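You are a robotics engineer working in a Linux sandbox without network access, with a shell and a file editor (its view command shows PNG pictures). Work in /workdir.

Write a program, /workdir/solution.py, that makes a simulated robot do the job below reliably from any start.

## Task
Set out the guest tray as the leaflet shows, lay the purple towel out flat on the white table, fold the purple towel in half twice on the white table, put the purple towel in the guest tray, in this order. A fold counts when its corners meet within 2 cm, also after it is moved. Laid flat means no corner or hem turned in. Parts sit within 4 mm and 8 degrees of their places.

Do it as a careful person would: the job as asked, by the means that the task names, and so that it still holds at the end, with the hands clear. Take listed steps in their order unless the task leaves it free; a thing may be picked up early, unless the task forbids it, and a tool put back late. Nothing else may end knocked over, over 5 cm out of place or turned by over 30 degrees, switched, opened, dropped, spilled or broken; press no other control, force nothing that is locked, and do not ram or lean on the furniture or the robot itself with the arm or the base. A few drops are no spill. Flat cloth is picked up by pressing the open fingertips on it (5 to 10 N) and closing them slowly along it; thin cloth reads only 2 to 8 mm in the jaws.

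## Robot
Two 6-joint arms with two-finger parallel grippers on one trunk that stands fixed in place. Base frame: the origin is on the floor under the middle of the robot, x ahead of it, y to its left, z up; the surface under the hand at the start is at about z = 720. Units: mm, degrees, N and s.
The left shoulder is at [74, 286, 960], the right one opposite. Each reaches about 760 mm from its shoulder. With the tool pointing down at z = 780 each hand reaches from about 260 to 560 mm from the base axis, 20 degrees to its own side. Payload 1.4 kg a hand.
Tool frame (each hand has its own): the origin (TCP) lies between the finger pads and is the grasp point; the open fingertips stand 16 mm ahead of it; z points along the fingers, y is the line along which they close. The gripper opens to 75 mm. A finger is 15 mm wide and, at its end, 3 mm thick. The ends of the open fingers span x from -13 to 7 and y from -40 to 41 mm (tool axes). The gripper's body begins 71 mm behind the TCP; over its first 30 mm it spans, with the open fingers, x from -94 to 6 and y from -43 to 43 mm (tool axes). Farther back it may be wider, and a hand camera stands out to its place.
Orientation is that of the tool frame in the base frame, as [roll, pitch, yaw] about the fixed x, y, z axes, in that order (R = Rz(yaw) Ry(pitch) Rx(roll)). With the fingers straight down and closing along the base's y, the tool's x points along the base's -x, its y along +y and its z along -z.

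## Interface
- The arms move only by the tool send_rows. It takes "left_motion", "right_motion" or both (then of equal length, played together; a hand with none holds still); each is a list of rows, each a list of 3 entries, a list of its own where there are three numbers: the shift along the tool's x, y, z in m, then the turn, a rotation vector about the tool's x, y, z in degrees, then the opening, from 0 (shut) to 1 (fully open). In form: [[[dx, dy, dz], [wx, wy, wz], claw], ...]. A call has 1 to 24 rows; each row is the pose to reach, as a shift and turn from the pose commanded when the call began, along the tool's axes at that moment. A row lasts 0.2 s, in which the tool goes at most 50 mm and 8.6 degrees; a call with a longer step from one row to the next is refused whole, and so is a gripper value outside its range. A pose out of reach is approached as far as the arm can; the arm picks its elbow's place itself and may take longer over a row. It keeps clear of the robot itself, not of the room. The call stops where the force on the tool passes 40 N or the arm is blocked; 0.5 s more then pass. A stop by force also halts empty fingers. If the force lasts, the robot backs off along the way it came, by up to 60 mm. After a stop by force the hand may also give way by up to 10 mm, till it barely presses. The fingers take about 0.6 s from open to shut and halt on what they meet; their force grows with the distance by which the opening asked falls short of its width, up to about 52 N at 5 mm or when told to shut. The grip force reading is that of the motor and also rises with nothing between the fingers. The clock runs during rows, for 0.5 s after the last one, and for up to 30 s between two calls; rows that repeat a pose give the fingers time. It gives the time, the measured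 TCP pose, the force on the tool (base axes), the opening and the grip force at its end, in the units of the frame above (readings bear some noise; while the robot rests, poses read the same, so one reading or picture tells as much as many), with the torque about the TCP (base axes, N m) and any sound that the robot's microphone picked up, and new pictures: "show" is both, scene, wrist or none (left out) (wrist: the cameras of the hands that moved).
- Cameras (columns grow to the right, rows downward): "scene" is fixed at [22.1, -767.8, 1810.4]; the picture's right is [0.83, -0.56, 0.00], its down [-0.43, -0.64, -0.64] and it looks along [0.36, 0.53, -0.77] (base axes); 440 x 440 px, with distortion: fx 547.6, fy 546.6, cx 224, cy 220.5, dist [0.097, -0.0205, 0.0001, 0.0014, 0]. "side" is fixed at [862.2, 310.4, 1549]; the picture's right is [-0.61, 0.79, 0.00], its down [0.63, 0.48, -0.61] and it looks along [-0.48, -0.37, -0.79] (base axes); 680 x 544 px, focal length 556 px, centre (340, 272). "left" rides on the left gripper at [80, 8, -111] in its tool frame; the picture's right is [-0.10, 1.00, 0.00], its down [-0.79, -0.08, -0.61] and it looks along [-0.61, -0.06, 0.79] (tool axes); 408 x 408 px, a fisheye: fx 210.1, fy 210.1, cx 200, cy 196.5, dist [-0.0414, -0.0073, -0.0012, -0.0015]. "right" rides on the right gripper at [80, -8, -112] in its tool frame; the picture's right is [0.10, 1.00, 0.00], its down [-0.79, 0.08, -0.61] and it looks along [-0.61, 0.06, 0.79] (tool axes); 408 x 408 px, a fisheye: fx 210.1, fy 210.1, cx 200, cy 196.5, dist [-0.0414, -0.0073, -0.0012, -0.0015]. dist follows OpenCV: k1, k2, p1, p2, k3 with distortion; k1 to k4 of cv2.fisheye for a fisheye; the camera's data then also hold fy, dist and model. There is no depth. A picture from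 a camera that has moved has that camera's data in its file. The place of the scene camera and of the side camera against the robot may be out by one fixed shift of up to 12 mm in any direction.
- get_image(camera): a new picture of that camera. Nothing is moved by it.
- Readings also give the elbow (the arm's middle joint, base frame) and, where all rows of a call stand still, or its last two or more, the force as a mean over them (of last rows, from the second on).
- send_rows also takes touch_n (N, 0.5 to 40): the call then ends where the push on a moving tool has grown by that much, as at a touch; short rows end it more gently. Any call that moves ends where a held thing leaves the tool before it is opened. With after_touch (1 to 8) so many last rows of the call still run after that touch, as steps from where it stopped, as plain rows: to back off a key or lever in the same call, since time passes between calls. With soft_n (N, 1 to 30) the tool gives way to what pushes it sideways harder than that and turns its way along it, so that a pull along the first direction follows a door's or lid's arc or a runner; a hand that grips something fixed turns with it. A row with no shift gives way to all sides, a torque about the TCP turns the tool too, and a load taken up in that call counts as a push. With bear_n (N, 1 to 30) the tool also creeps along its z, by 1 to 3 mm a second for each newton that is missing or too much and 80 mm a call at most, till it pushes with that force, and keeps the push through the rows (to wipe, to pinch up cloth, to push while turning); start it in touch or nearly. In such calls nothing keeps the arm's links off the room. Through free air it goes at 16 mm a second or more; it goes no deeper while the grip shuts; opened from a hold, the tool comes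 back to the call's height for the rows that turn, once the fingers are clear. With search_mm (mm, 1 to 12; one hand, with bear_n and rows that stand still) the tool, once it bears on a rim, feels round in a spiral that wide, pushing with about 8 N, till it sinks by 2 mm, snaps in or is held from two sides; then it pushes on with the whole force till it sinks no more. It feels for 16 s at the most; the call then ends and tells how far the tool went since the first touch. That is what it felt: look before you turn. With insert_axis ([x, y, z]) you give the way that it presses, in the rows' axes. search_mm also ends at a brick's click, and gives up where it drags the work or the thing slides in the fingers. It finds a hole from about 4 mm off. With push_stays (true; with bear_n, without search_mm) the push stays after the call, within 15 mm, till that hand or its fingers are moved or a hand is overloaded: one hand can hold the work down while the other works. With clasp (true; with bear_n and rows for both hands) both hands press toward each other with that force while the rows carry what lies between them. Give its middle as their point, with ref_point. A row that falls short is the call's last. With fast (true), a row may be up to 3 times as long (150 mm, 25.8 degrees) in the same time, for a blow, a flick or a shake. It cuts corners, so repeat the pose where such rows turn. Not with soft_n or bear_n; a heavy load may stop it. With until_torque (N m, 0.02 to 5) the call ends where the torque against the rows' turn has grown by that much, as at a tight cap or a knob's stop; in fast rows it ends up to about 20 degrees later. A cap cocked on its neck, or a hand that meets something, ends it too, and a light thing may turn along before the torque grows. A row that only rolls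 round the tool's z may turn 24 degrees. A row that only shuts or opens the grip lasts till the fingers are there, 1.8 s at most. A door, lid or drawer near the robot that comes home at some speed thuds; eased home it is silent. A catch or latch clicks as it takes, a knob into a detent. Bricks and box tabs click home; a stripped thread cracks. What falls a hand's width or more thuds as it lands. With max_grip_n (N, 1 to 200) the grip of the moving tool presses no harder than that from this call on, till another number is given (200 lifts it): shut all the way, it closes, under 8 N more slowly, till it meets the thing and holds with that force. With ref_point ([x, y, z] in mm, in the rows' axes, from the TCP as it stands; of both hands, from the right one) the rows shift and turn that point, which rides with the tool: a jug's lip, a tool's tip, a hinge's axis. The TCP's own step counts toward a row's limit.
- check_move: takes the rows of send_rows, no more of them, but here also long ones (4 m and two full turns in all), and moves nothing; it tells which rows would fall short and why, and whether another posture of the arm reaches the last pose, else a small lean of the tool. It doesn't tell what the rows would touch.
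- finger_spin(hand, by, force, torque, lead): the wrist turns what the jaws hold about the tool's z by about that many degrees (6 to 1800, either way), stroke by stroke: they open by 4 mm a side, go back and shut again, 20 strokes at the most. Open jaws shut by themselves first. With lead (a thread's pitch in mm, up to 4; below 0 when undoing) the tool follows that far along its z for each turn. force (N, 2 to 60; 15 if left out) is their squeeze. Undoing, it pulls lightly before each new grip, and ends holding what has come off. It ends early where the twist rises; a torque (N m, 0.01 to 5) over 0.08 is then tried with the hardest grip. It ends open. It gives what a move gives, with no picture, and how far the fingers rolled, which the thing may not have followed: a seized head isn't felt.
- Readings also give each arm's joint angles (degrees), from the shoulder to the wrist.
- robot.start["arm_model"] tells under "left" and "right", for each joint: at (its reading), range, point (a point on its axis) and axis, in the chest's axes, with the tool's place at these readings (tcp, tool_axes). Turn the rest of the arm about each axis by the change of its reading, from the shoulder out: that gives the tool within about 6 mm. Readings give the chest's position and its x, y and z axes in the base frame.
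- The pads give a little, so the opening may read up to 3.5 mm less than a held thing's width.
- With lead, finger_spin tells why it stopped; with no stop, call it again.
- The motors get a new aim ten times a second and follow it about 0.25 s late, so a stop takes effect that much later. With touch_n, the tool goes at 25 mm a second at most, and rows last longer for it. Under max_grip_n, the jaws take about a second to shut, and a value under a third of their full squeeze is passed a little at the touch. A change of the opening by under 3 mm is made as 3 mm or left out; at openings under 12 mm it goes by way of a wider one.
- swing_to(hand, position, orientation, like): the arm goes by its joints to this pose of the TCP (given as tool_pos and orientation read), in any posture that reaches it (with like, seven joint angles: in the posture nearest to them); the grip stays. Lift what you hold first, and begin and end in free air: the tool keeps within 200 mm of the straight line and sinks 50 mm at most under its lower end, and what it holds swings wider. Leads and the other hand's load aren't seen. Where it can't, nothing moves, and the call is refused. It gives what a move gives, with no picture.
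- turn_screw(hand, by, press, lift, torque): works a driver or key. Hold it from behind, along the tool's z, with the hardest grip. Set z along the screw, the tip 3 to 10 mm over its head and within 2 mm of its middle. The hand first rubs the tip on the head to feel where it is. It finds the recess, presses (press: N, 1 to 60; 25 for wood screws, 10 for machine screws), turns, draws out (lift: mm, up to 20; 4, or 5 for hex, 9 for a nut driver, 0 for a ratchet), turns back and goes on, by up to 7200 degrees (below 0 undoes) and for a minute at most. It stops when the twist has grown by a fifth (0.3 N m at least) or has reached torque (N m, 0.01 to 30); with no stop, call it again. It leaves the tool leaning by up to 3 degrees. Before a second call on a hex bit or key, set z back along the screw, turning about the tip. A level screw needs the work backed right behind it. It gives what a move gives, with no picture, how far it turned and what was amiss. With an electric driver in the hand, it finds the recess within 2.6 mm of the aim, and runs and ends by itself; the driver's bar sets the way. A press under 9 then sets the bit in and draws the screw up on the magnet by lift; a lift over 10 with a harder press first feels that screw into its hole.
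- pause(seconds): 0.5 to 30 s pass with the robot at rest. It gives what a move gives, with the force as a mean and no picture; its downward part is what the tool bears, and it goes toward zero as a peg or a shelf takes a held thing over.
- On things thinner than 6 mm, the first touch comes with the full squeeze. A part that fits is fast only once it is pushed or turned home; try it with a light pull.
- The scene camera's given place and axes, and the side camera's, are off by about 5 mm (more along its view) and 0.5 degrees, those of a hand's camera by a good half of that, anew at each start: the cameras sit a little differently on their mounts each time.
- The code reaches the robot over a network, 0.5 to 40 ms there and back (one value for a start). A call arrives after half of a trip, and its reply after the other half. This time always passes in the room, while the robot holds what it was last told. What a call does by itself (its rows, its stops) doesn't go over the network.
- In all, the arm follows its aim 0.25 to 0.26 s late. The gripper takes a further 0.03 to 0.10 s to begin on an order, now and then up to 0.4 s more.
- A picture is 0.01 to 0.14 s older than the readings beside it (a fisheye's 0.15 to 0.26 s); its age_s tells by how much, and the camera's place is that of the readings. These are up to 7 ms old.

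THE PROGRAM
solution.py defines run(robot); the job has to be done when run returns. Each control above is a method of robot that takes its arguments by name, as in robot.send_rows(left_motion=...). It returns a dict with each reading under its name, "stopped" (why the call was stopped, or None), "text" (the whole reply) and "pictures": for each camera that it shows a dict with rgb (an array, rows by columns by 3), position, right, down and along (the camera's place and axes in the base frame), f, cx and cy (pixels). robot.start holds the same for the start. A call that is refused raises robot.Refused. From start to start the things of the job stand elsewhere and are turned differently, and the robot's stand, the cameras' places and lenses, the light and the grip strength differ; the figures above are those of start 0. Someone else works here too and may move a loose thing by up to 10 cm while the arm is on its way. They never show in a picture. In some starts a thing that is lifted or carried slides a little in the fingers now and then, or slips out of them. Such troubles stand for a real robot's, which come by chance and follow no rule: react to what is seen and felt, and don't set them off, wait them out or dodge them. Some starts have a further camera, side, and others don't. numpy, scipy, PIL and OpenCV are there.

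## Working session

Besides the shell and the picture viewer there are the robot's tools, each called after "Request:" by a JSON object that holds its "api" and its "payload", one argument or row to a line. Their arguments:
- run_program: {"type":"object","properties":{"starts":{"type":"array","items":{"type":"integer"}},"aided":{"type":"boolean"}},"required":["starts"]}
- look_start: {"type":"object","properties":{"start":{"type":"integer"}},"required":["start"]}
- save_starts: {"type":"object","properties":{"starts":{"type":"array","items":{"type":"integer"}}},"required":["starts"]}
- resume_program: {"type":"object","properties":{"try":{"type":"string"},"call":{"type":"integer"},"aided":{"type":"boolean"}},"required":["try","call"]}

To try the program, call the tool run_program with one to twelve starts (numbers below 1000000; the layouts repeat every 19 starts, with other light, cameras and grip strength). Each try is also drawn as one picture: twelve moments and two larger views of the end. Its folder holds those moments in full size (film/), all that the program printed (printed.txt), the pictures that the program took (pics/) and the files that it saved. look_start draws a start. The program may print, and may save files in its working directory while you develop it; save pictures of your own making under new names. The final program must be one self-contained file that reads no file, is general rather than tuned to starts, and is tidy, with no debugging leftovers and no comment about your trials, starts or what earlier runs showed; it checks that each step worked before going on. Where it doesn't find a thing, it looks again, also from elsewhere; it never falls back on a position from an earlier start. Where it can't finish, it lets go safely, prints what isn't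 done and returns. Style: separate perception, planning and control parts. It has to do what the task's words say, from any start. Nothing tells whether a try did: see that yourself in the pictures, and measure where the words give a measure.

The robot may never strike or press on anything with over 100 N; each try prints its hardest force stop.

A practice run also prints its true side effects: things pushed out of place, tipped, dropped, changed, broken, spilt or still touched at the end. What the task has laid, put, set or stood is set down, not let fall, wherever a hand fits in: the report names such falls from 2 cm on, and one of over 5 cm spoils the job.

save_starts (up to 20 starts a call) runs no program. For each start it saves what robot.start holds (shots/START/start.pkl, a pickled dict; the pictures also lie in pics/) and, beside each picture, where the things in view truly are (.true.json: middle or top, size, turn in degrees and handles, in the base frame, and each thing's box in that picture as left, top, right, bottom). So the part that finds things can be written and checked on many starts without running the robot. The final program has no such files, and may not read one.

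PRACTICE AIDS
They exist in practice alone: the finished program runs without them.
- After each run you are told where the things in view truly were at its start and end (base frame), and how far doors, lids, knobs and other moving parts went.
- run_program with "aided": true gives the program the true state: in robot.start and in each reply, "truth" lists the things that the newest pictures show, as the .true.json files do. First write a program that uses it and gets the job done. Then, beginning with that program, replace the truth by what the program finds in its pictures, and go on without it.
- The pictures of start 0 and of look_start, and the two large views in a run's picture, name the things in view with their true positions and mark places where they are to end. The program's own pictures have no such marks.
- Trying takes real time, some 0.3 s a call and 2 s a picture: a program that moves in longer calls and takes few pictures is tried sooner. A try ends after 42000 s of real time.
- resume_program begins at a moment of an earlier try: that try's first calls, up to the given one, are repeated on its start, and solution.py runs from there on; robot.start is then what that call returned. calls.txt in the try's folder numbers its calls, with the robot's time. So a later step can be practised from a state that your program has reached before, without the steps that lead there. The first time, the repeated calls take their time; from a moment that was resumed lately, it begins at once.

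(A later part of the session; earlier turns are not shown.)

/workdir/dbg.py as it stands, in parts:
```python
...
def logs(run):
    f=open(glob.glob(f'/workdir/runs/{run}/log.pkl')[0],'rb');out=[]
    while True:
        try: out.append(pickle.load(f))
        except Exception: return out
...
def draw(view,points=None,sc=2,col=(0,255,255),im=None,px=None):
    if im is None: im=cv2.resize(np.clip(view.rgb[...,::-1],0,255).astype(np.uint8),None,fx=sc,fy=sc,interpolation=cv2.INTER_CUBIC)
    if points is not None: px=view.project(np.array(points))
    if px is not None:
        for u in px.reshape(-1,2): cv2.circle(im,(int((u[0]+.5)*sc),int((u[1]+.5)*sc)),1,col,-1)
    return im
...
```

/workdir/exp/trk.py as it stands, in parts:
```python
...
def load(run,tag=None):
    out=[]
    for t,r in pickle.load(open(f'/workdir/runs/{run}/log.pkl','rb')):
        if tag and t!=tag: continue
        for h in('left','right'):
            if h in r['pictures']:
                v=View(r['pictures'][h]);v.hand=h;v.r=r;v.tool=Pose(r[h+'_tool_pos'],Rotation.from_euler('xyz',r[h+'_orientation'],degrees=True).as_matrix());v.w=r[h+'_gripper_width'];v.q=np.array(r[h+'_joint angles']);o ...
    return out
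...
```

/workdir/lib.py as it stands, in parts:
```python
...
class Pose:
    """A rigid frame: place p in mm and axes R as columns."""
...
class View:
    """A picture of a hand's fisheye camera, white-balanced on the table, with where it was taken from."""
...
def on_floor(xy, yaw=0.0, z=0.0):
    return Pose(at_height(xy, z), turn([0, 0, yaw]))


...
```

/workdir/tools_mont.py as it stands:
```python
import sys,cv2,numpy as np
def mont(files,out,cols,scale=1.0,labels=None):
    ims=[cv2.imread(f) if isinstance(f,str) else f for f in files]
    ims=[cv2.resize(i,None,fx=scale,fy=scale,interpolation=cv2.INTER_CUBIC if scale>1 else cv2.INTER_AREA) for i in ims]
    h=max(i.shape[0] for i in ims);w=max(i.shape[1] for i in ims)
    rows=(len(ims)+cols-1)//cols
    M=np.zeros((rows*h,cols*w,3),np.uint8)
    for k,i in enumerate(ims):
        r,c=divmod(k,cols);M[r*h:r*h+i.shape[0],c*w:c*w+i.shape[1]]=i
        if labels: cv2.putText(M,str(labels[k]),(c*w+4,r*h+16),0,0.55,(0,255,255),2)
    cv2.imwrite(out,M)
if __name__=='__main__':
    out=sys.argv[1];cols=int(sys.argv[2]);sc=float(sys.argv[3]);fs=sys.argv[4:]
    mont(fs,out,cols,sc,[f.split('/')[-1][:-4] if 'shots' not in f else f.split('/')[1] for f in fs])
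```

Request:
{"api": "run_program", "payload": {
  "starts": [0,1,3,7,8,9,11,14,15,17],
  "aided": true
}}

```text
start 0: the program ran to its end; ended at 231 s after 221 calls; force stops 0; side effects: none; picture: runs/026_start0/film.png
truly, at the start (base frame, mm): small shampoo bottle middle [465.0, -385.0, 770.0], turned -83.0 degrees; small conditioner bottle middle [530.0, -315.0, 770.0], turned -84.0 degrees; small body wash bottle middle [530.0, -385.0, 770.0], turned -97.0 degrees; small lotion bottle middle [465.0, -315.0, 770.0], turned -97.0 degrees; china soap dish middle [375.0, -323.0, 736.0], turned -88.0 degrees; guest soap middle [290.0, -395.0, 739.0], turned -92.0 degrees; cotton pad jar middle [387.0, -403.0, 756.0], turned -90.0 degrees; wooden jar lid middle [278.0, -320.0, 737.0], turned -88.0 degrees; purple towel middle [584.0, 277.0, 733.0], its own corners [[713.0, 147.0, 727.0], [669.0, 414.0, 723.0], [427.0, 391.0, 725.0], [495.0, 143.0, 723.0]], 53% lying open; white table top [615.0, -260.0, 720.0], turned -90.0 degrees; guest tray top [405.0, -55.0, 734.0], turned -90.0 degrees; green work board middle [395.0, -190.0, 724.0], turned -90.0 degrees; bamboo guest tray middle [405.0, -112.0, 741.0], turned -90.0 degrees; guest tray leaflet middle [755.0, -262.0, 853.0], turned -97.0 degrees
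truly, at the end (base frame, mm): small shampoo bottle middle [488.0, -175.0, 781.0], turned -71.0 degrees; small conditioner bottle middle [437.0, -174.0, 776.0], turned -120.0 degrees; small body wash bottle middle [362.0, -236.0, 752.0], turned 72.0 degrees; small lotion bottle middle [309.0, -174.0, 776.0], turned -60.0 degrees; china soap dish middle [340.0, -218.0, 763.0], turned -84.0 degrees; guest soap middle [290.0, -395.0, 739.0], turned -92.0 degrees; cotton pad jar middle [470.0, -226.0, 762.0], turned -151.0 degrees; wooden jar lid middle [470.0, -225.0, 792.0], turned -166.0 degrees; purple towel middle [584.0, 277.0, 733.0], its own corners [[713.0, 147.0, 727.0], [669.0, 414.0, 723.0], [427.0, 391.0, 725.0], [495.0, 143.0, 723.0]], 53% lying open; white table top [615.0, -260.0, 720.0], turned -90.0 degrees; guest tray top [405.0, -55.0, 734.0], turned -90.0 degrees; green work board middle [395.0, -190.0, 724.0], turned -90.0 degrees; bamboo guest tray middle [405.0, -112.0, 741.0], turned -90.0 degrees; guest tray leaflet middle [755.0, -262.0, 853.0], turned -97.0 degrees

start 1: the program ran to its end; ended at 265 s after 230 calls; force stops 0; side effects: none; picture: runs/026_start1/film.png
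truly, at the start (base frame, mm): small shampoo bottle middle [420.0, -409.0, 770.0], turned 45.0 degrees; small conditioner bottle middle [495.0, -301.0, 770.0], turned 177.0 degrees; small body wash bottle middle [480.0, -385.0, 770.0], turned -97.0 degrees; small lotion bottle middle [396.0, -299.0, 770.0], turned -4.0 degrees; china soap dish middle [325.0, -323.0, 736.0], turned -88.0 degrees; guest soap middle [240.0, -395.0, 739.0], turned -92.0 degrees; cotton pad jar middle [337.0, -403.0, 756.0], turned -90.0 degrees; wooden jar lid middle [228.0, -320.0, 737.0], turned -88.0 degrees; purple towel middle [547.0, 276.0, 733.0], its own corners [[581.0, 96.0, 727.0], [695.0, 342.0, 723.0], [482.0, 459.0, 725.0], [399.0, 215.0, 723.0]], 54% lying open; white table top [565.0, -260.0, 720.0], turned -90.0 degrees; guest tray top [355.0, -55.0, 734.0], turned -90.0 degrees; bamboo guest tray middle [355.0, -112.0, 741.0], turned -90.0 degrees; green work board middle [345.0, -190.0, 724.0], turned -90.0 degrees; guest tray leaflet middle [648.0, -135.0, 853.0], turned -89.0 degrees
truly, at the end (base frame, mm): small shampoo bottle middle [473.0, -176.0, 764.0], turned 2.0 degrees; small conditioner bottle middle [388.0, -173.0, 776.0], turned 180.0 degrees; small body wash bottle middle [324.0, -174.0, 776.0], turned 61.0 degrees; small lotion bottle middle [260.0, -173.0, 776.0], turned 150.0 degrees; china soap dish middle [284.0, -226.0, 745.0], turned -90.0 degrees; guest soap middle [287.0, -225.0, 753.0], turned -90.0 degrees; cotton pad jar middle [419.0, -227.0, 762.0], turned -142.0 degrees; wooden jar lid middle [419.0, -227.0, 792.0], turned -165.0 degrees; purple towel middle [547.0, 276.0, 733.0], its own corners [[581.0, 96.0, 727.0], [695.0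, 342.0, 723.0], [482.0, 459.0, 725.0], [399.0, 215.0, 723.0]], 54% lying open; white table top [565.0, -260.0, 720.0], turned -90.0 degrees; guest tray top [356.0, -55.0, 734.0], turned -90.0 degrees; green work board middle [345.0, -190.0, 724.0], turned -90.0 degrees; bamboo guest tray middle [356.0, -112.0, 741.0], turned -90.0 degrees; guest tray leaflet middle [648.0, -135.0, 853.0], turned -89.0 degrees

start 3: the program ran to its end; ended at 231 s after 227 calls; force stops 0; side effects: none; picture: runs/026_start3/film.png
truly, at the start (base frame, mm): small shampoo bottle middle [415.0, -535.0, 770.0], turned -83.0 degrees; small conditioner bottle middle [472.0, -473.0, 770.0], turned -117.0 degrees; small body wash bottle middle [494.0, -548.0, 770.0], turned 58.0 degrees; small lotion bottle middle [415.0, -465.0, 770.0], turned -97.0 degrees; china soap dish middle [325.0, -473.0, 736.0], turned -88.0 degrees; guest soap middle [240.0, -545.0, 739.0], turned -92.0 degrees; cotton pad jar middle [308.0, -548.0, 756.0], turned 90.0 degrees; wooden jar lid middle [228.0, -470.0, 737.0], turned -88.0 degrees; purple towel middle [564.0, 101.0, 733.0], its own corners [[630.0, -70.0, 727.0], [698.0, 193.0, 723.0], [467.0, 269.0, 725.0], [429.0, 14.0, 723.0]], 54% lying open; white table top [565.0, -410.0, 720.0], turned -90.0 degrees; guest tray top [355.0, -205.0, 734.0], turned -90.0 degrees; bamboo guest tray middle [355.0, -262.0, 741.0], turned -90.0 degrees; green work board middle [345.0, -340.0, 724.0], turned -90.0 degrees
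truly, at the end (base frame, mm): small shampoo bottle middle [451.0, -323.0, 776.0], turned -103.0 degrees; small conditioner bottle middle [387.0, -324.0, 776.0], turned -75.0 degrees; small body wash bottle middle [323.0, -322.0, 776.0], turned -30.0 degrees; small lotion bottle middle [259.0, -323.0, 776.0], turned -165.0 degrees; china soap dish middle [290.0, -375.0, 747.0], turned -90.0 degrees; guest soap middle [240.0, -545.0, 739.0], turned -92.0 degrees; cotton pad jar middle [419.0, -376.0, 762.0], turned 43.0 degrees; wooden jar lid middle [419.0, -376.0, 792.0], turned -91.0 degrees; purple towel middle [564.0, 101.0, 733.0], its own corners [[630.0, -70.0, 727.0], [698.0, 193.0, 723.0], [467.0, 269.0, 725.0], [429.0, 14.0, 723.0]], 54% lying open; white table top [565.0, -410.0, 720.0], turned -90.0 degrees; guest tray top [355.0, -205.0, 734.0], turned -90.0 degrees; green work board middle [345.0, -340.0, 724.0], turned -90.0 degrees; bamboo guest tray middle [355.0, -262.0, 741.0], turned -90.0 degrees; guest tray leaflet middle [680.0, -424.0, 853.0], turned -94.0 degrees

start 7: the program ran to its end; ended at 170 s after 155 calls; force stops 0; side effects: none; picture: runs/026_start7/film.png
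truly, at the start (base frame, mm): small shampoo bottle middle [402.0, -365.0, 770.0], turned -173.0 degrees; small conditioner bottle middle [480.0, -265.0, 770.0], turned -84.0 degrees; small body wash bottle middle [480.0, -335.0, 770.0], turned -97.0 degrees; small lotion bottle middle [415.0, -265.0, 770.0], turned -97.0 degrees; china soap dish middle [325.0, -273.0, 736.0], turned -88.0 degrees; guest soap middle [240.0, -345.0, 739.0], turned -92.0 degrees; cotton pad jar middle [337.0, -353.0, 756.0], turned -90.0 degrees; wooden jar lid middle [228.0, -270.0, 737.0], turned -88.0 degrees; purple towel middle [464.0, 329.0, 733.0], its own corners [[498.0, 149.0, 727.0], [612.0, 396.0, 723.0], [398.0, 512.0, 725.0], [316.0, 268.0, 723.0]], 54% lying open; white table top [565.0, -210.0, 720.0], turned -90.0 degrees; guest tray top [355.0, -5.0, 734.0], turned -90.0 degrees; bamboo guest tray middle [355.0, -62.0, 741.0], turned -90.0 degrees; green work board middle [345.0, -140.0, 724.0], turned -90.0 degrees
truly, at the end (base frame, mm): small shampoo bottle middle [451.0, -123.0, 776.0], turned 115.0 degrees; small conditioner bottle middle [387.0, -124.0, 776.0], turned -106.0 degrees; small body wash bottle middle [323.0, -123.0, 776.0], turned 60.0 degrees; small lotion bottle middle [258.0, -123.0, 776.0], turned -15.0 degrees; china soap dish middle [321.0, -228.0, 757.0], turned -44.0 degrees; guest soap middle [240.0, -345.0, 739.0], turned -92.0 degrees; cotton pad jar middle [337.0, -353.0, 756.0], turned -90.0 degrees; wooden jar lid middle [228.0, -270.0, 737.0], turned -88.0 degrees; purple towel middle [464.0, 329.0, 733.0], its own corners [[498.0, 149.0, 727.0], [612.0, 396.0, 723.0], [398.0, 512.0, 725.0], [316.0, 268.0, 723.0]], 54%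 lying open; white table top [565.0, -210.0, 720.0], turned -90.0 degrees; guest tray top [355.0, -5.0, 734.0], turned -90.0 degrees; green work board middle [345.0, -140.0, 724.0], turned -90.0 degrees; bamboo guest tray middle [355.0, -62.0, 741.0], turned -90.0 degrees; guest tray leaflet middle [671.0, -221.0, 853.0], turned -104.0 degrees
failed, see out.txt

start 8: the program ran to its end; ended at 217 s after 201 calls; force stops 2, the hardest at 48 N; side effects: gt soap is still touched; picture: runs/026_start8/film.png
truly, at the start (base frame, mm): small shampoo bottle middle [415.0, -435.0, 770.0], turned -83.0 degrees; small conditioner bottle middle [480.0, -365.0, 770.0], turned -84.0 degrees; small body wash bottle middle [480.0, -435.0, 770.0], turned -97.0 degrees; small lotion bottle middle [415.0, -365.0, 770.0], turned -97.0 degrees; china soap dish middle [325.0, -373.0, 736.0], turned -88.0 degrees; guest soap middle [266.0, -464.0, 739.0], turned 86.0 degrees; cotton pad jar middle [337.0, -453.0, 756.0], turned -90.0 degrees; wooden jar lid middle [228.0, -370.0, 737.0], turned -88.0 degrees; purple towel middle [510.0, 218.0, 733.0], its own corners [[566.0, 43.0, 727.0], [649.0, 301.0, 723.0], [423.0, 392.0, 725.0], [370.0, 139.0, 723.0]], 54% lying open; white table top [565.0, -310.0, 720.0], turned -90.0 degrees; guest tray top [355.0, -105.0, 734.0], turned -90.0 degrees; green work board middle [345.0, -240.0, 724.0], turned -90.0 degrees; bamboo guest tray middle [355.0, -162.0, 741.0], turned -90.0 degrees; guest tray leaflet middle [675.0, -307.0, 853.0], turned -103.0 degrees
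truly, at the end (base frame, mm): small shampoo bottle middle [398.0, -346.0, 744.0], turned 63.0 degrees; small conditioner bottle middle [387.0, -223.0, 776.0], turned -38.0 degrees; small body wash bottle middle [323.0, -223.0, 776.0], turned -30.0 degrees; small lotion bottle middle [259.0, -223.0, 776.0], turned 178.0 degrees; china soap dish middle [344.0, -457.0, 792.0], turned -30.0 degrees; guest soap middle [286.0, -374.0, 915.0], turned 101.0 degrees; cotton pad jar middle [337.0, -453.0, 756.0], turned -90.0 degrees; wooden jar lid middle [228.0, -370.0, 737.0], turned -88.0 degrees; purple towel middle [510.0, 218.0, 733.0], its own corners [[566.0, 43.0, 727.0], [649.0, 301.0, 723.0], [423.0, 392.0, 725.0], [370.0, 139.0, 723.0]], 54% lying open; white table top [565.0, -310.0, 720.0], turned -90.0 degrees; guest tray top [355.0, -105.0, 734.0], turned -90.0 degrees; green work board middle [345.0, -240.0, 724.0], turned -90.0 degrees; bamboo guest tray middle [355.0, -162.0, 741.0], turned -90.0 degrees; guest tray leaflet middle [675.0, -307.0, 853.0], turned -103.0 degrees

start 9: the program ran to its end; ended at 235 s after 227 calls; force stops 0; side effects: none; picture: runs/026_start9/film.png
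truly, at the start (base frame, mm): small shampoo bottle middle [515.0, -335.0, 770.0], turned -83.0 degrees; small conditioner bottle middle [580.0, -265.0, 770.0], turned -84.0 degrees; small body wash bottle middle [580.0, -335.0, 770.0], turned -97.0 degrees; small lotion bottle middle [515.0, -265.0, 770.0], turned -97.0 degrees; china soap dish middle [425.0, -273.0, 736.0], turned -88.0 degrees; guest soap middle [367.0, -366.0, 739.0], turned 102.0 degrees; cotton pad jar middle [437.0, -353.0, 756.0], turned -90.0 degrees; wooden jar lid middle [328.0, -270.0, 737.0], turned -88.0 degrees; purple towel middle [586.0, 359.0, 733.0], its own corners [[662.0, 192.0, 727.0], [714.0, 458.0, 723.0], [479.0, 522.0, 725.0], [456.0, 265.0, 723.0]], 54% lying open; guest tray top [455.0, -5.0, 734.0], turned -90.0 degrees; bamboo guest tray middle [455.0, -62.0, 741.0], turned -90.0 degrees; green work board middle [445.0, -140.0, 724.0], turned -90.0 degrees
truly, at the end (base frame, mm): small shampoo bottle middle [541.0, -130.0, 781.0], turned -47.0 degrees; small conditioner bottle middle [487.0, -124.0, 776.0], turned -60.0 degrees; small body wash bottle middle [424.0, -123.0, 776.0], turned -15.0 degrees; small lotion bottle middle [360.0, -122.0, 776.0], turned -14.0 degrees; china soap dish middle [423.0, -225.0, 757.0], turned -44.0 degrees; guest soap middle [367.0, -366.0, 739.0], turned 102.0 degrees; cotton pad jar middle [518.0, -175.0, 762.0], turned -164.0 degrees; wooden jar lid middle [518.0, -176.0, 792.0], turned 180.0 degrees; purple towel middle [586.0, 359.0, 733.0], its own corners [[662.0, 192.0, 727.0], [714.0, 458.0, 723.0], [479.0, 522.0, 725.0], [456.0, 265.0, 723.0]], 54% lying open; white table top [665.0, -210.0, 720.0], turned -90.0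 degrees; guest tray top [455.0, -5.0, 734.0], turned -90.0 degrees; green work board middle [445.0, -140.0, 724.0], turned -90.0 degrees; bamboo guest tray middle [455.0, -62.0, 741.0], turned -90.0 degrees; guest tray leaflet middle [742.0, -105.0, 853.0], turned -89.0 degrees

start 11: the program ran to its end; ended at 244 s after 239 calls; force stops 0; side effects: none; picture: runs/026_start11/film.png
truly, at the start (base frame, mm): small shampoo bottle middle [427.0, -461.0, 770.0], turned 150.0 degrees; small conditioner bottle middle [480.0, -365.0, 770.0], turned -84.0 degrees; small body wash bottle middle [403.0, -410.0, 770.0], turned -3.0 degrees; small lotion bottle middle [415.0, -365.0, 770.0], turned -97.0 degrees; china soap dish middle [325.0, -373.0, 736.0], turned -88.0 degrees; guest soap middle [240.0, -445.0, 739.0], turned -92.0 degrees; cotton pad jar middle [337.0, -453.0, 756.0], turned -90.0 degrees; wooden jar lid middle [228.0, -370.0, 737.0], turned -88.0 degrees; purple towel middle [565.0, 237.0, 733.0], its own corners [[585.0, 55.0, 727.0], [717.0, 292.0, 723.0], [513.0, 424.0, 725.0], [412.0, 187.0, 723.0]], 54% lying open; white table top [565.0, -310.0, 720.0], turned -90.0 degrees; guest tray top [355.0, -105.0, 734.0], turned -90.0 degrees; bamboo guest tray middle [355.0, -162.0, 741.0], turned -90.0 degrees; green work board middle [345.0, -240.0, 724.0], turned -90.0 degrees; guest tray leaflet middle [652.0, -405.0, 853.0], turned -95.0 degrees
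truly, at the end (base frame, mm): small shampoo bottle middle [452.0, -223.0, 776.0], turned 91.0 degrees; small conditioner bottle middle [387.0, -224.0, 776.0], turned -61.0 degrees; small body wash bottle middle [324.0, -223.0, 776.0], turned 75.0 degrees; small lotion bottle middle [259.0, -224.0, 776.0], turned 1.0 degrees; china soap dish middle [291.0, -275.0, 744.0], turned -90.0 degrees; guest soap middle [291.0, -274.0, 753.0], turned -90.0 degrees; cotton pad jar middle [418.0, -276.0, 762.0], turned -130.0 degrees; wooden jar lid middle [418.0, -276.0, 792.0], turned -106.0 degrees; purple towel middle [565.0, 237.0, 733.0], its own corners [[585.0, 55.0, 727.0], [717.0, 292.0, 723.0], [513.0, 424.0, 725.0], [412.0, 187.0, 723.0]], 54% lying open; white table top [565.0, -310.0, 720.0], turned -90.0 degrees; guest tray top [355.0, -105.0, 734.0], turned -90.0 degrees; green work board middle [345.0, -240.0, 724.0], turned -90.0 degrees; bamboo guest tray middle [355.0, -162.0, 741.0], turned -90.0 degrees; guest tray leaflet middle [652.0, -405.0, 853.0], turned -95.0 degrees

start 14: the program ran to its end; ended at 124 s after 113 calls; force stops 0; side effects: gt lotion is still touched; picture: runs/026_start14/film.png
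truly, at the start (base frame, mm): small shampoo bottle middle [415.0, -435.0, 770.0], turned -83.0 degrees; small conditioner bottle middle [473.0, -402.0, 770.0], turned 173.0 degrees; small body wash bottle middle [472.0, -470.0, 770.0], turned -104.0 degrees; small lotion bottle middle [415.0, -365.0, 770.0], turned -97.0 degrees; china soap dish middle [325.0, -373.0, 736.0], turned -88.0 degrees; guest soap middle [258.0, -442.0, 739.0], turned 81.0 degrees; cotton pad jar middle [337.0, -453.0, 756.0], turned -90.0 degrees; wooden jar lid middle [228.0, -370.0, 737.0], turned -88.0 degrees; purple towel middle [519.0, 215.0, 733.0], its own corners [[580.0, 42.0, 727.0], [655.0, 303.0, 723.0], [426.0, 386.0, 725.0], [382.0, 131.0, 723.0]], 54% lying open; white table top [565.0, -310.0, 720.0], turned -90.0 degrees; guest tray top [355.0, -105.0, 734.0], turned -90.0 degrees; bamboo guest tray middle [355.0, -162.0, 741.0], turned -90.0 degrees; green work board middle [345.0, -240.0, 724.0], turned -90.0 degrees
truly, at the end (base frame, mm): small shampoo bottle middle [434.0, -222.0, 779.0], turned -26.0 degrees; small conditioner bottle middle [388.0, -223.0, 776.0], turned -120.0 degrees; small body wash bottle middle [309.0, -227.0, 780.0], turned -153.0 degrees; small lotion bottle middle [412.0, -364.0, 798.0], turned -96.0 degrees; china soap dish middle [325.0, -373.0, 736.0], turned -88.0 degrees; guest soap middle [258.0, -442.0, 739.0], turned 81.0 degrees; cotton pad jar middle [337.0, -453.0, 756.0], turned -90.0 degrees; wooden jar lid middle [228.0, -370.0, 737.0], turned -88.0 degrees; purple towel middle [519.0, 215.0, 733.0], its own corners [[580.0, 42.0, 727.0], [655.0, 303.0, 723.0], [426.0, 386.0, 725.0], [382.0, 131.0, 723.0]], 54%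 lying open; white table top [565.0, -310.0, 720.0], turned -90.0 degrees; guest tray top [355.0, -105.0, 734.0], turned -90.0 degrees; green work board middle [345.0, -240.0, 724.0], turned -90.0 degrees; bamboo guest tray middle [355.0, -162.0, 741.0], turned -90.0 degrees; guest tray leaflet middle [674.0, -218.0, 853.0], turned -103.0 degrees
failed, see out.txt

start 15: the program ran to its end; ended at 231 s after 211 calls; force stops 1, the hardest at 44 N; side effects: none; picture: runs/026_start15/film.png
truly, at the start (base frame, mm): small shampoo bottle middle [465.0, -485.0, 770.0], turned -83.0 degrees; small conditioner bottle middle [536.0, -403.0, 770.0], turned 105.0 degrees; small body wash bottle middle [531.0, -505.0, 770.0], turned 138.0 degrees; small lotion bottle middle [448.0, -434.0, 770.0], turned -6.0 degrees; china soap dish middle [375.0, -423.0, 736.0], turned -88.0 degrees; guest soap middle [290.0, -495.0, 739.0], turned -92.0 degrees; cotton pad jar middle [387.0, -503.0, 756.0], turned -90.0 degrees; wooden jar lid middle [278.0, -420.0, 737.0], turned -88.0 degrees; purple towel middle [588.0, 177.0, 733.0], its own corners [[658.0, 8.0, 727.0], [719.0, 272.0, 723.0], [486.0, 343.0, 725.0], [455.0, 87.0, 723.0]], 54% lying open; white table top [615.0, -360.0, 720.0], turned -90.0 degrees; guest tray top [405.0, -155.0, 734.0], turned -90.0 degrees; bamboo guest tray middle [405.0, -212.0, 741.0], turned -90.0 degrees; green work board middle [395.0, -290.0, 724.0], turned -90.0 degrees
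truly, at the end (base frame, mm): small shampoo bottle middle [501.0, -273.0, 776.0], turned 9.0 degrees; small conditioner bottle middle [437.0, -273.0, 776.0], turned 58.0 degrees; small body wash bottle middle [373.0, -274.0, 776.0], turned 75.0 degrees; small lotion bottle middle [310.0, -273.0, 776.0], turned 13.0 degrees; china soap dish middle [383.0, -499.0, 792.0], turned -30.0 degrees; guest soap middle [288.0, -493.0, 739.0], turned -86.0 degrees; cotton pad jar middle [388.0, -503.0, 756.0], turned -90.0 degrees; wooden jar lid middle [278.0, -420.0, 737.0], turned -88.0 degrees; purple towel middle [588.0, 177.0, 733.0], its own corners [[658.0, 8.0, 727.0], [719.0, 272.0, 723.0], [486.0, 343.0, 725.0], [455.0, 87.0, 723.0]], 54% lying open; white table top [615.0, -360.0, 720.0], turned -90.0 degrees; guest tray top [405.0, -155.0, 734.0], turned -90.0 degrees; green work board middle [395.0, -290.0, 724.0], turned -90.0 degrees; bamboo guest tray middle [405.0, -212.0, 741.0], turned -90.0 degrees; guest tray leaflet middle [736.0, -355.0, 853.0], turned -75.0 degrees

start 17: the program ran to its end; ended at 263 s after 257 calls; force stops 0; side effects: none; picture: runs/026_start17/film.png
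truly, at the start (base frame, mm): small shampoo bottle middle [415.0, -485.0, 770.0], turned -83.0 degrees; small conditioner bottle middle [480.0, -415.0, 770.0], turned -84.0 degrees; small body wash bottle middle [461.0, -468.0, 770.0], turned 93.0 degrees; small lotion bottle middle [415.0, -415.0, 770.0], turned -97.0 degrees; china soap dish middle [325.0, -423.0, 736.0], turned -88.0 degrees; guest soap middle [262.0, -506.0, 739.0], turned 169.0 degrees; cotton pad jar middle [337.0, -503.0, 756.0], turned -90.0 degrees; wooden jar lid middle [228.0, -420.0, 737.0], turned -88.0 degrees; purple towel middle [559.0, 180.0, 733.0], its own corners [[576.0, -3.0, 727.0], [712.0, 232.0, 723.0], [511.0, 368.0, 725.0], [406.0, 132.0, 723.0]], 54% lying open; white table top [565.0, -360.0, 720.0], turned -90.0 degrees; guest tray top [355.0, -155.0, 734.0], turned -90.0 degrees; green work board middle [345.0, -290.0, 724.0], turned -90.0 degrees; bamboo guest tray middle [355.0, -212.0, 741.0], turned -90.0 degrees; guest tray leaflet middle [698.0, -356.0, 853.0], turned -74.0 degrees
truly, at the end (base frame, mm): small shampoo bottle middle [532.0, -225.0, 737.0], turned -144.0 degrees; small conditioner bottle middle [386.0, -269.0, 763.0], turned -91.0 degrees; small body wash bottle middle [324.0, -273.0, 776.0], turned 120.0 degrees; small lotion bottle middle [261.0, -274.0, 776.0], turned 16.0 degrees; china soap dish middle [290.0, -326.0, 747.0], turned -90.0 degrees; guest soap middle [295.0, -328.0, 755.0], turned 90.0 degrees; cotton pad jar middle [420.0, -326.0, 762.0], turned -129.0 degrees; wooden jar lid middle [420.0, -325.0, 792.0], turned -45.0 degrees; purple towel middle [559.0, 180.0, 733.0], its own corners [[576.0, -3.0, 727.0], [712.0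, 232.0, 723.0], [511.0, 368.0, 725.0], [406.0, 132.0, 723.0]], 54% lying open; white table top [565.0, -360.0, 720.0], turned -90.0 degrees; guest tray top [357.0, -155.0, 734.0], turned -90.0 degrees; green work board middle [345.0, -290.0, 724.0], turned -90.0 degrees; bamboo guest tray middle [357.0, -212.0, 741.0], turned -90.0 degrees; guest tray leaflet middle [698.0, -356.0, 853.0], turned -74.0 degrees
```

```bash
cd /workdir; cut -c1-175 runs/026_start11/out.txt | awk 'NR<=18 || /dish|soap|jar|lid/' | head -75
```

```text
#10 t=14 w=42 taught
#18 t=27 w=84 above shampoo bottle [427.0, -461.0, 770.0] 150.0 0 [728.0, 813.0] hand [ 427.1 -459.7  858.3] w 58.9 F [ 0.3 -0.5 -0.3]
#21 t=29 w=91 near shampoo bottle [427.0, -461.0, 770.0] 150.0 0 [728.0, 813.0] hand [ 427.1 -460.9  836.5] w 58.9 F [-0.8  0.8 -0.3]
#24 t=33 w=102 at shampoo bottle [427.0, -461.0, 770.0] 150.0 0 [728.0, 813.0] hand [ 426.9 -461.2  774.9] w 58.9 F [ 1.1 -0.1 -0.2]
#26 t=35 w=111 shut shampoo bottle [428.0, -460.0, 771.0] 150.0 1 [728.0, 814.0] hand [ 426.4 -462.   774.8] w 29.6 F [ 1.8 -1.1  0.5]
#28 t=36 w=116 lifted shampoo bottle [423.0, -458.0, 793.0] 150.0 1 [750.0, 836.0] hand [ 422.3 -459.   797.2] w 29.6 F [-0.3  0.1 -1.4]
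#31 t=42 w=136 hover shampoo bottle [451.0, -221.0, 789.0] 91.0 1 [746.0, 832.0] hand [ 450.2 -221.5  805.6] w 29.3 F [ 0.2 -1.   0.8]
#35 t=44 w=149 hover shampoo bottle [450.0, -224.0, 782.0] 91.0 0 [740.0, 825.0] hand [ 450.2 -223.5  799.1] w 29.3 F [ 0.9  0.  -1.2]
   #36 t=46.0 stopped in row 1 (right hand): the force on the tool changed by as much as was asked; the  
   down stopped in row 1 (right hand): the force
#37 t=46 w=157 down shampoo bottle [451.0, -224.0, 777.0] 91.0 0 [734.0, 819.0] hand [ 451.1 -223.6  793.2] w 29.3 F [1.3 0.8 0.2]
#39 t=47 w=163 open shampoo bottle [451.0, -223.0, 776.0] 91.0 0 [734.0, 819.0] hand [ 450.3 -223.7  793.2] w 44.5 F [-0.8 -1.  -0.8]
#41 t=49 w=169 left shampoo bottle [451.0, -223.0, 776.0] 91.0 0 [734.0, 819.0] hand [ 450.1 -223.8  852.5] w 44.5 F [-0.4 -0.8 -2.2]
#43 t=54 w=182 above conditioner bottle [480.0, -365.0, 770.0] -84.0 0 [728.0, 813.0] hand [ 478.7 -365.8  860.4] w 58.9 F [-2.   0.2  0.3]
#46 t=56 w=187 near conditioner bottle [480.0, -365.0, 770.0] -84.0 0 [728.0, 813.0] hand [ 480.3 -365.   836.5] w 58.9 F [-0.2  0.   0.9]
#48 t=59 w=196 at conditioner bottle [480.0, -365.0, 770.0] -84.0 0 [728.0, 813.0] hand [ 479.8 -364.8  775.9] w 58.9 F [-0.1  0.8  1.5]
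#50 t=61 w=204 shut conditioner bottle [480.0, -363.0, 771.0] -86.0 0 [728.0, 813.0] hand [ 479.5 -364.3  773. ] w 29.3 F [-0.1  0.1  0.1]
#52 t=62 w=208 lifted conditioner bottle [475.0, -362.0, 793.0] -86.0 1 [750.0, 836.0] hand [ 474.8 -363.8  795.7] w 29.3 F [-0.4  0.8 -1.9]
#122 t=137 w=477 above soap dish [325.0, -373.0, 736.0] -88.0 0 [728.0, 744.0] hand [ 287.2 -374.4  857.6] w 25.5 F [ 1.1 -0.3 -1.2]
#124 t=139 w=481 near soap dish [325.0, -373.0, 736.0] -88.0 0 [728.0, 744.0] hand [ 286.9 -374.9  768.3] w 25.5 F [0.4 0.4 1. ]
#126 t=140 w=485 at soap dish [325.0, -373.0, 736.0] -88.0 0 [728.0, 744.0] hand [ 286.7 -374.7  749.6] w 25.5 F [0.3 0.4 0.6]
#128 t=143 w=493 shut soap dish [325.0, -373.0, 736.0] -88.0 0 [728.0, 744.0] hand [ 287.1 -373.8  749.7] w 3.4 F [ 0.7 -0.8  1.6]
#130 t=144 w=498 lifted soap dish [325.0, -373.0, 764.0] -88.0 0 [755.0, 772.0] hand [ 287.1 -374.3  777.6] w 3.4 F [-0.8  0.3 -1.8]
#133 t=148 w=512 hover soap dish [287.0, -275.0, 765.0] -90.0 1 [757.0, 773.0] hand [ 249.3 -274.3  778.8] w 3.4 F [-0.2 -0.3  0.5]
#137 t=151 w=524 hover soap dish [291.0, -275.0, 766.0] -90.0 0 [758.0, 775.0] hand [ 253.7 -274.   780. ] w 3.4 F [ 0.6 -0.7 -1.4]
#139 t=153 w=534 down soap dish [290.0, -275.0, 747.0] -90.0 1 [738.0, 755.0] hand [ 252.5 -274.2  759.7] w 3.4 F [ 0.2 -0.9  0.6]
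#141 t=154 w=538 open soap dish [290.0, -275.0, 744.0] -90.0 5 [734.0, 755.0] hand [ 252.9 -274.4  759.8] w 15.6 F [ 0.7 -0.4  0.7]
#143 t=156 w=544 left soap dish [290.0, -275.0, 744.0] -90.0 5 [734.0, 755.0] hand [ 252.6 -274.8  856.7] w 15.6 F [ 1.   0.8 -0.3]
#145 t=159 w=554 above soap [240.0, -445.0, 739.0] -92.0 0 [728.0, 751.0] hand [ 238.7 -444.1  854.2] w 74.5 F [-0.5  1.2  0.3]
#150 t=163 w=568 near soap [240.0, -445.0, 739.0] -92.0 0 [728.0, 751.0] hand [ 240.5 -444.6  775.6] w 74.5 F [ 0.9 -1.  -1.2]
#154 t=167 w=578 at soap [240.0, -445.0, 739.0] -92.0 0 [728.0, 751.0] hand [ 239.7 -444.3  756.2] w 74.5 F [ 1.8 -1.3 -1.3]
#156 t=168 w=584 shut soap [239.0, -445.0, 740.0] -92.0 0 [728.0, 751.0] hand [ 239.5 -443.9  756.6] w 61.6 F [-0.2 -0.7  0.2]
#158 t=169 w=589 lifted soap [240.0, -445.0, 768.0] -92.0 0 [757.0, 780.0] hand [ 240.  -444.2  785.6] w 61.6 F [ 0.4 -0.4 -1. ]
#161 t=173 w=604 hover soap [291.0, -277.0, 767.0] -90.0 1 [755.0, 779.0] hand [ 290.6 -275.   783.1] w 61.6 F [0.1 0.3 0.4]
#165 t=176 w=617 hover soap [290.0, -275.0, 766.0] -90.0 1 [754.0, 778.0] hand [ 289.9 -272.8  782.2] w 61.6 F [-0.6  0.3 -0.2]
#167 t=177 w=627 down soap [292.0, -274.0, 755.0] -90.0 0 [743.0, 767.0] hand [ 291.6 -272.6  771.2] w 61.6 F [-0.4  0.2  0.9]
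#169 t=178 w=631 open soap [291.0, -274.0, 753.0] -90.0 5 [740.0, 766.0] hand [ 291.6 -272.1  770.9] w 74.9 F [ 0.1 -0.9  0.5]
#171 t=180 w=638 left soap [291.0, -274.0, 753.0] -90.0 5 [740.0, 766.0] hand [ 289.9 -272.7  854.7] w 74.9 F [ 0.2  0.9 -1.4]
#173 t=184 w=650 above jar [337.0, -453.0, 756.0] -90.0 0 [728.0, 784.0] hand [ 338.1 -451.9  856.5] w 71.8 F [-0.5  2.   0.4]
#176 t=187 w=658 near jar [337.0, -453.0, 756.0] -90.0 0 [728.0, 784.0] hand [ 336.9 -452.4  807. ] w 71.8 F [ 0.2 -0.6  0.9]
#178 t=189 w=665 at jar [337.0, -453.0, 756.0] -90.0 0 [728.0, 784.0] hand [ 337.2 -453.1  770.8] w 71.8 F [-0.1  0.5  0.3]
#180 t=191 w=672 shut jar [337.0, -453.0, 756.0] -90.0 0 [728.0, 784.0] hand [ 336.9 -453.6  770.7] w 46.7 F [ 1.4 -0.9  2.6]
#182 t=192 w=678 lifted jar [337.0, -453.0, 783.0] -90.0 0 [755.0, 811.0] hand [ 337.2 -453.6  797.9] w 46.7 F [ 0.9 -0.6 -1.5]
#185 t=196 w=694 hover jar [417.0, -276.0, 780.0] -135.0 1 [752.0, 809.0] hand [ 417.6 -275.1  794.2] w 46.7 F [ 0.2  0.4 -0.5]
#189 t=199 w=708 hover jar [420.0, -276.0, 780.0] -135.0 0 [752.0, 808.0] hand [ 419.8 -275.2  794.1] w 46.7 F [-0.5  0.1 -1.2]
#193 t=202 w=721 hover jar [418.0, -276.0, 780.0] -135.0 1 [751.0, 808.0] hand [ 418.3 -275.4  793.6] w 46.7 F [-0.9  0.  -2. ]
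#195 t=203 w=729 down jar [424.0, -276.0, 774.0] -135.0 1 [745.0, 802.0] hand [ 423.1 -275.9  787.6] w 46.7 F [ 1.7 -0.1  1. ]
#197 t=204 w=735 open jar [419.0, -276.0, 772.0] -134.0 9 [739.0, 805.0] hand [ 422.4 -275.9  787.4] w 60.4 F [0.  0.1 0.7]
#199 t=206 w=743 left jar [419.0, -277.0, 762.0] -130.0 0 [734.0, 790.0] hand [ 421.  -275.3  852.8] w 60.4 F [-0.2 -0.7 -0.7]
#201 t=210 w=756 above lid [228.0, -370.0, 737.0] -88.0 0 [728.0, 746.0] hand [ 229.6 -371.3  859.1] w 69.5 F [ 0.6 -0.2  0.1]
#204 t=213 w=767 near lid [228.0, -370.0, 737.0] -88.0 0 [728.0, 746.0] hand [ 228.7 -369.8  768.8] w 69.5 F [-1.  -0.1  0.7]
#209 t=217 w=778 at lid [228.0, -370.0, 737.0] -88.0 0 [728.0, 746.0] hand [ 226.8 -369.2  750.9] w 69.5 F [-0.1  0.4  0.6]
#211 t=219 w=784 shut lid [229.0, -368.0, 737.0] -88.0 0 [728.0, 746.0] hand [ 226.  -369.1  750.4] w 47.9 F [-0.8  0.5  0. ]
#213 t=221 w=790 lifted lid [234.0, -371.0, 767.0] -88.0 1 [757.0, 776.0] hand [ 231.6 -371.1  780. ] w 47.9 F [-0.5  0.3 -1.5]
#216 t=224 w=805 hover lid [420.0, -280.0, 805.0] -105.0 0 [796.0, 814.0] hand [ 418.  -277.8  817.6] w 47.9 F [ 1.7 -0.4  0.5]
#220 t=227 w=817 hover lid [418.0, -276.0, 805.0] -106.0 0 [796.0, 814.0] hand [ 416.7 -274.6  817.9] w 47.9 F [ 0.9 -0.4 -1.1]
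#224 t=230 w=830 hover lid [421.0, -277.0, 808.0] -105.0 0 [799.0, 817.0] hand [ 419.4 -276.2  820.6] w 47.9 F [-1.4  0.3  0.3]
#226 t=232 w=840 down lid [419.0, -276.0, 793.0] -105.0 0 [784.0, 802.0] hand [ 416.8 -275.1  806.1] w 47.9 F [ 0.  -0.1 -0.3]
#228 t=234 w=852 pressed lid [418.0, -276.0, 792.0] -106.0 0 [783.0, 801.0] hand [ 415.6 -275.4  803.6] w 47.9 F [ 0.6 -1.1 13.7]
#231 t=236 w=863 open lid [418.0, -276.0, 792.0] -106.0 0 [783.0, 801.0] hand [ 415.5 -275.2  804.4] w 61.6 F [ 1.5 -0.3  1. ]
#233 t=237 w=869 left lid [418.0, -276.0, 792.0] -106.0 0 [783.0, 801.0] hand [ 414.6 -275.3  852.2] w 61.6 F [ 0.7 -0.3 -0.5]
```

```bash
cd /workdir && grep -hE "MOVED|CRASH|NO GRASP|left the|reach|sound" runs/026_start*/out.txt | cut -c1-170 | head -40; for k in 0 1 3 7 8 9 11 14 15 17; do echo -n "$k: "; grep -cE "MOVED" runs/026_start$k/out.txt; done
```

```text
NO GRASP soap
   #29 t=45.0 stopped in row 4 (right hand): the held thing left the tool; the commanded pose is now the 
   #197 t=234.1  ["right hand out of reach, approached as far as the arm can:row 1 (row 1: the arm would meet the robot's body; short by 10.0 mm an"]
   #198 t=234.8  ["right hand out of reach, approached as far as the arm can:row 1 (row 1: the arm would meet the robot's body; short by 12.0 mm an"]
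   #199 t=235.5  ["right hand out of reach, approached as far as the arm can:row 1 (row 1: the arm would meet the robot's body; short by 12.0 mm an"]
   #200 t=236.2  ["right hand out of reach, approached as far as the arm can:row 1 (row 1: the arm would meet the robot's body; short by 12.0 mm an"]
CRASH line 1672, in run line 1707, in experiment ValueError: min() iterable argument is empty 
   #170 t=181.4 stopped in row 3 (right hand): the held thing left the tool; the commanded pose is now the 
NO GRASP lid
   #227 t=236.5  ["right hand out of reach, approached as far as the arm can:row 1 (row 1: the arm would meet the robot's body; short by 6.0 mm and"]
   #228 t=237.2  ["right hand out of reach, approached as far as the arm can:row 1 (row 1: the arm would meet the robot's body; short by 12.0 mm an"]
   #229 t=238.0  ["right hand out of reach, approached as far as the arm can:row 1 (row 1: the arm would meet the robot's body; short by 13.0 mm an"]
   #230 t=238.7  ["right hand out of reach, approached as far as the arm can:row 1 (row 1: the arm would meet the robot's body; short by 12.0 mm an"]
NO GRASP soap
   #131 t=152.3  ['right hand out of reach, approached as far as the arm can:row 10 (row 10: joint 6 at its end (1 is at the shoulder); short by 1.']
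   #132 t=153.0  ['right hand out of reach, approached as far as the arm can:row 1 (row 1: joint 6 at its end (1 is at the shoulder); short by 7.0 ']
   #134 t=153.9  ['right hand out of reach, approached as far as the arm can:row 1 (row 1: joint 6 at its end (1 is at the shoulder); short by 8.0 ']
   down right hand out of reach, approached as f
   #140 t=157.1  ['right hand out of reach, approached as far as the arm can:row 2 (row 2: joint 6 at its end (1 is at the shoulder); short by 9.0 ']
   #142 t=158.4  ['right hand out of reach, approached as far as the arm can:row 1 (row 1: joint 6 at its end (1 is at the shoulder); short by 8.0 ']
   #143 t=159.2  ['right hand out of reach, approached as far as the arm can:row 1 (row 1: joint 6 at its end (1 is at the shoulder); short by 8.0 ']
   #144 t=159.9  ['right hand out of reach, approached as far as the arm can:row 1 (row 1: joint 6 at its end (1 is at the shoulder); short by 8.0 ']
   #145 t=160.7  ['right hand out of reach, approached as far as the arm can:row 1 (row 1: joint 6 at its end (1 is at the shoulder); short by 8.0 ']
   #147 t=161.5  ['right hand out of reach, approached as far as the arm can:row 1 (row 1: joint 6 at its end (1 is at the shoulder); short by 9.0 ']
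   #148 t=162.2  ['right hand out of reach, approached as far as the arm can:row 1 (row 1: joint 6 at its end (1 is at the shoulder); short by 8.0 ']
   #149 t=163.0  ['right hand out of reach, approached as far as the arm can:row 1 (row 1: joint 6 at its end (1 is at the shoulder); short by 9.0 ']
   #150 t=163.7  ['right hand out of reach, approached as far as the arm can:row 1 (row 1: joint 6 at its end (1 is at the shoulder); short by 8.0 ']
CRASH line 1672, in run line 1707, in experiment ValueError: min() iterable argument is empty 
   #27 t=36.6  ['right hand out of reach, approached as far as the arm can:row 6 (row 6: joint 6 at its end (1 is at the shoulder); short by 12.0']
   #28 t=37.4  ['right hand out of reach, approached as far as the arm can:row 1 (row 1: joint 6 at its end (1 is at the shoulder); short by 13.0']
   #30 t=38.3  ['right hand out of reach, approached as far as the arm can:row 1 (row 1: joint 6 at its end (1 is at the shoulder); short by 13.0']
   down right hand out of reach, approached as f
NO GRASP lid
   #131 t=146.7  ['right hand out of reach, approached as far as the arm can:row 10 (row 10: joint 6 at its end (1 is at the shoulder); short by 3.']
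   #132 t=147.5  ['right hand out of reach, approached as far as the arm can:row 1 (row 1: joint 6 at its end (1 is at the shoulder); short by 6.0 ']
   #134 t=148.2  ['right hand out of reach, approached as far as the arm can:row 1 (row 1: joint 6 at its end (1 is at the shoulder); short by 9.0 ']
   down right hand out of reach, approached as f
   #140 t=151.2  ['right hand out of reach, approached as far as the arm can:row 2 (row 2: joint 6 at its end (1 is at the shoulder); short by 8.0 ']
   #142 t=152.4  ['right hand out of reach, approached as far as the arm can:row 1 (row 1: joint 6 at its end (1 is at the shoulder); short by 12.0']
   #143 t=153.2  ['right hand out of reach, approached as far as the arm can:row 1 (row 1: joint 6 at its end (1 is at the shoulder); short by 11.0']
0: 0
1: 0
3: 0
7: 0
8: 0
9: 0
11: 0
14: 0
15: 0
17: 0
```

```bash
cd /workdir && cat >> dbg.py <<'E'
NAMES={'shampoo bottle':'small shampoo bottle','conditioner bottle':'small conditioner bottle','body wash bottle':'small body wash bottle','lotion bottle':'small lotion bottle','soap dish':'china soap dish','soap':'guest soap','jar':'cotton pad jar','lid':'wooden jar lid'}
def shots(run,tags=None,names=None):
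    """views of a parts run with .tag .name .truth .n .tray"""
    log=logs(run);T=pickle.load(open(f'/workdir/runs/{run}/tags.pkl','rb'));out=[]
    for n,(tag,name,cp,cR,mp,mR,op,hp,hR,tray,truth) in T.items():
        if (tags and tag not in tags) or (names and name not in names): continue
        v=View(log[n][2]['pictures']['right'],Pose(cp,cR),Pose(mp,mR),op);v.tag,v.name,v.truth,v.n,v.tray,v.run=tag,name,truth,n,on_floor(tray),run;out.append(v)
    return out
def true_pose(v,name):
    t=v.truth[NAMES[name]];return on_floor(t['centre'],t['yaw']+90,t['foot_top_z'][0])
def grid(ims,cols):
    ims=ims+[ims[0]*0]*(-len(ims)%cols);return np.vstack([np.hstack(ims[i:i+cols]) for i in range(0,len(ims),cols)])
E
cat > t62.py <<'E'
from dbg import *
ims=[]
V=shots('026_start11')
for name in('conditioner bottle','soap dish','soap','jar','lid'):
    for tag in('above','near','lifted','hover','open'):
        v=[v for v in V if v.name==name and v.tag==tag][-1];ims.append(draw(v,sc=2)[130:470,240:580])
cv2.imwrite('tmp/a.png',grid(ims,5))
E
python t62.py
```

```text
(no output)
```

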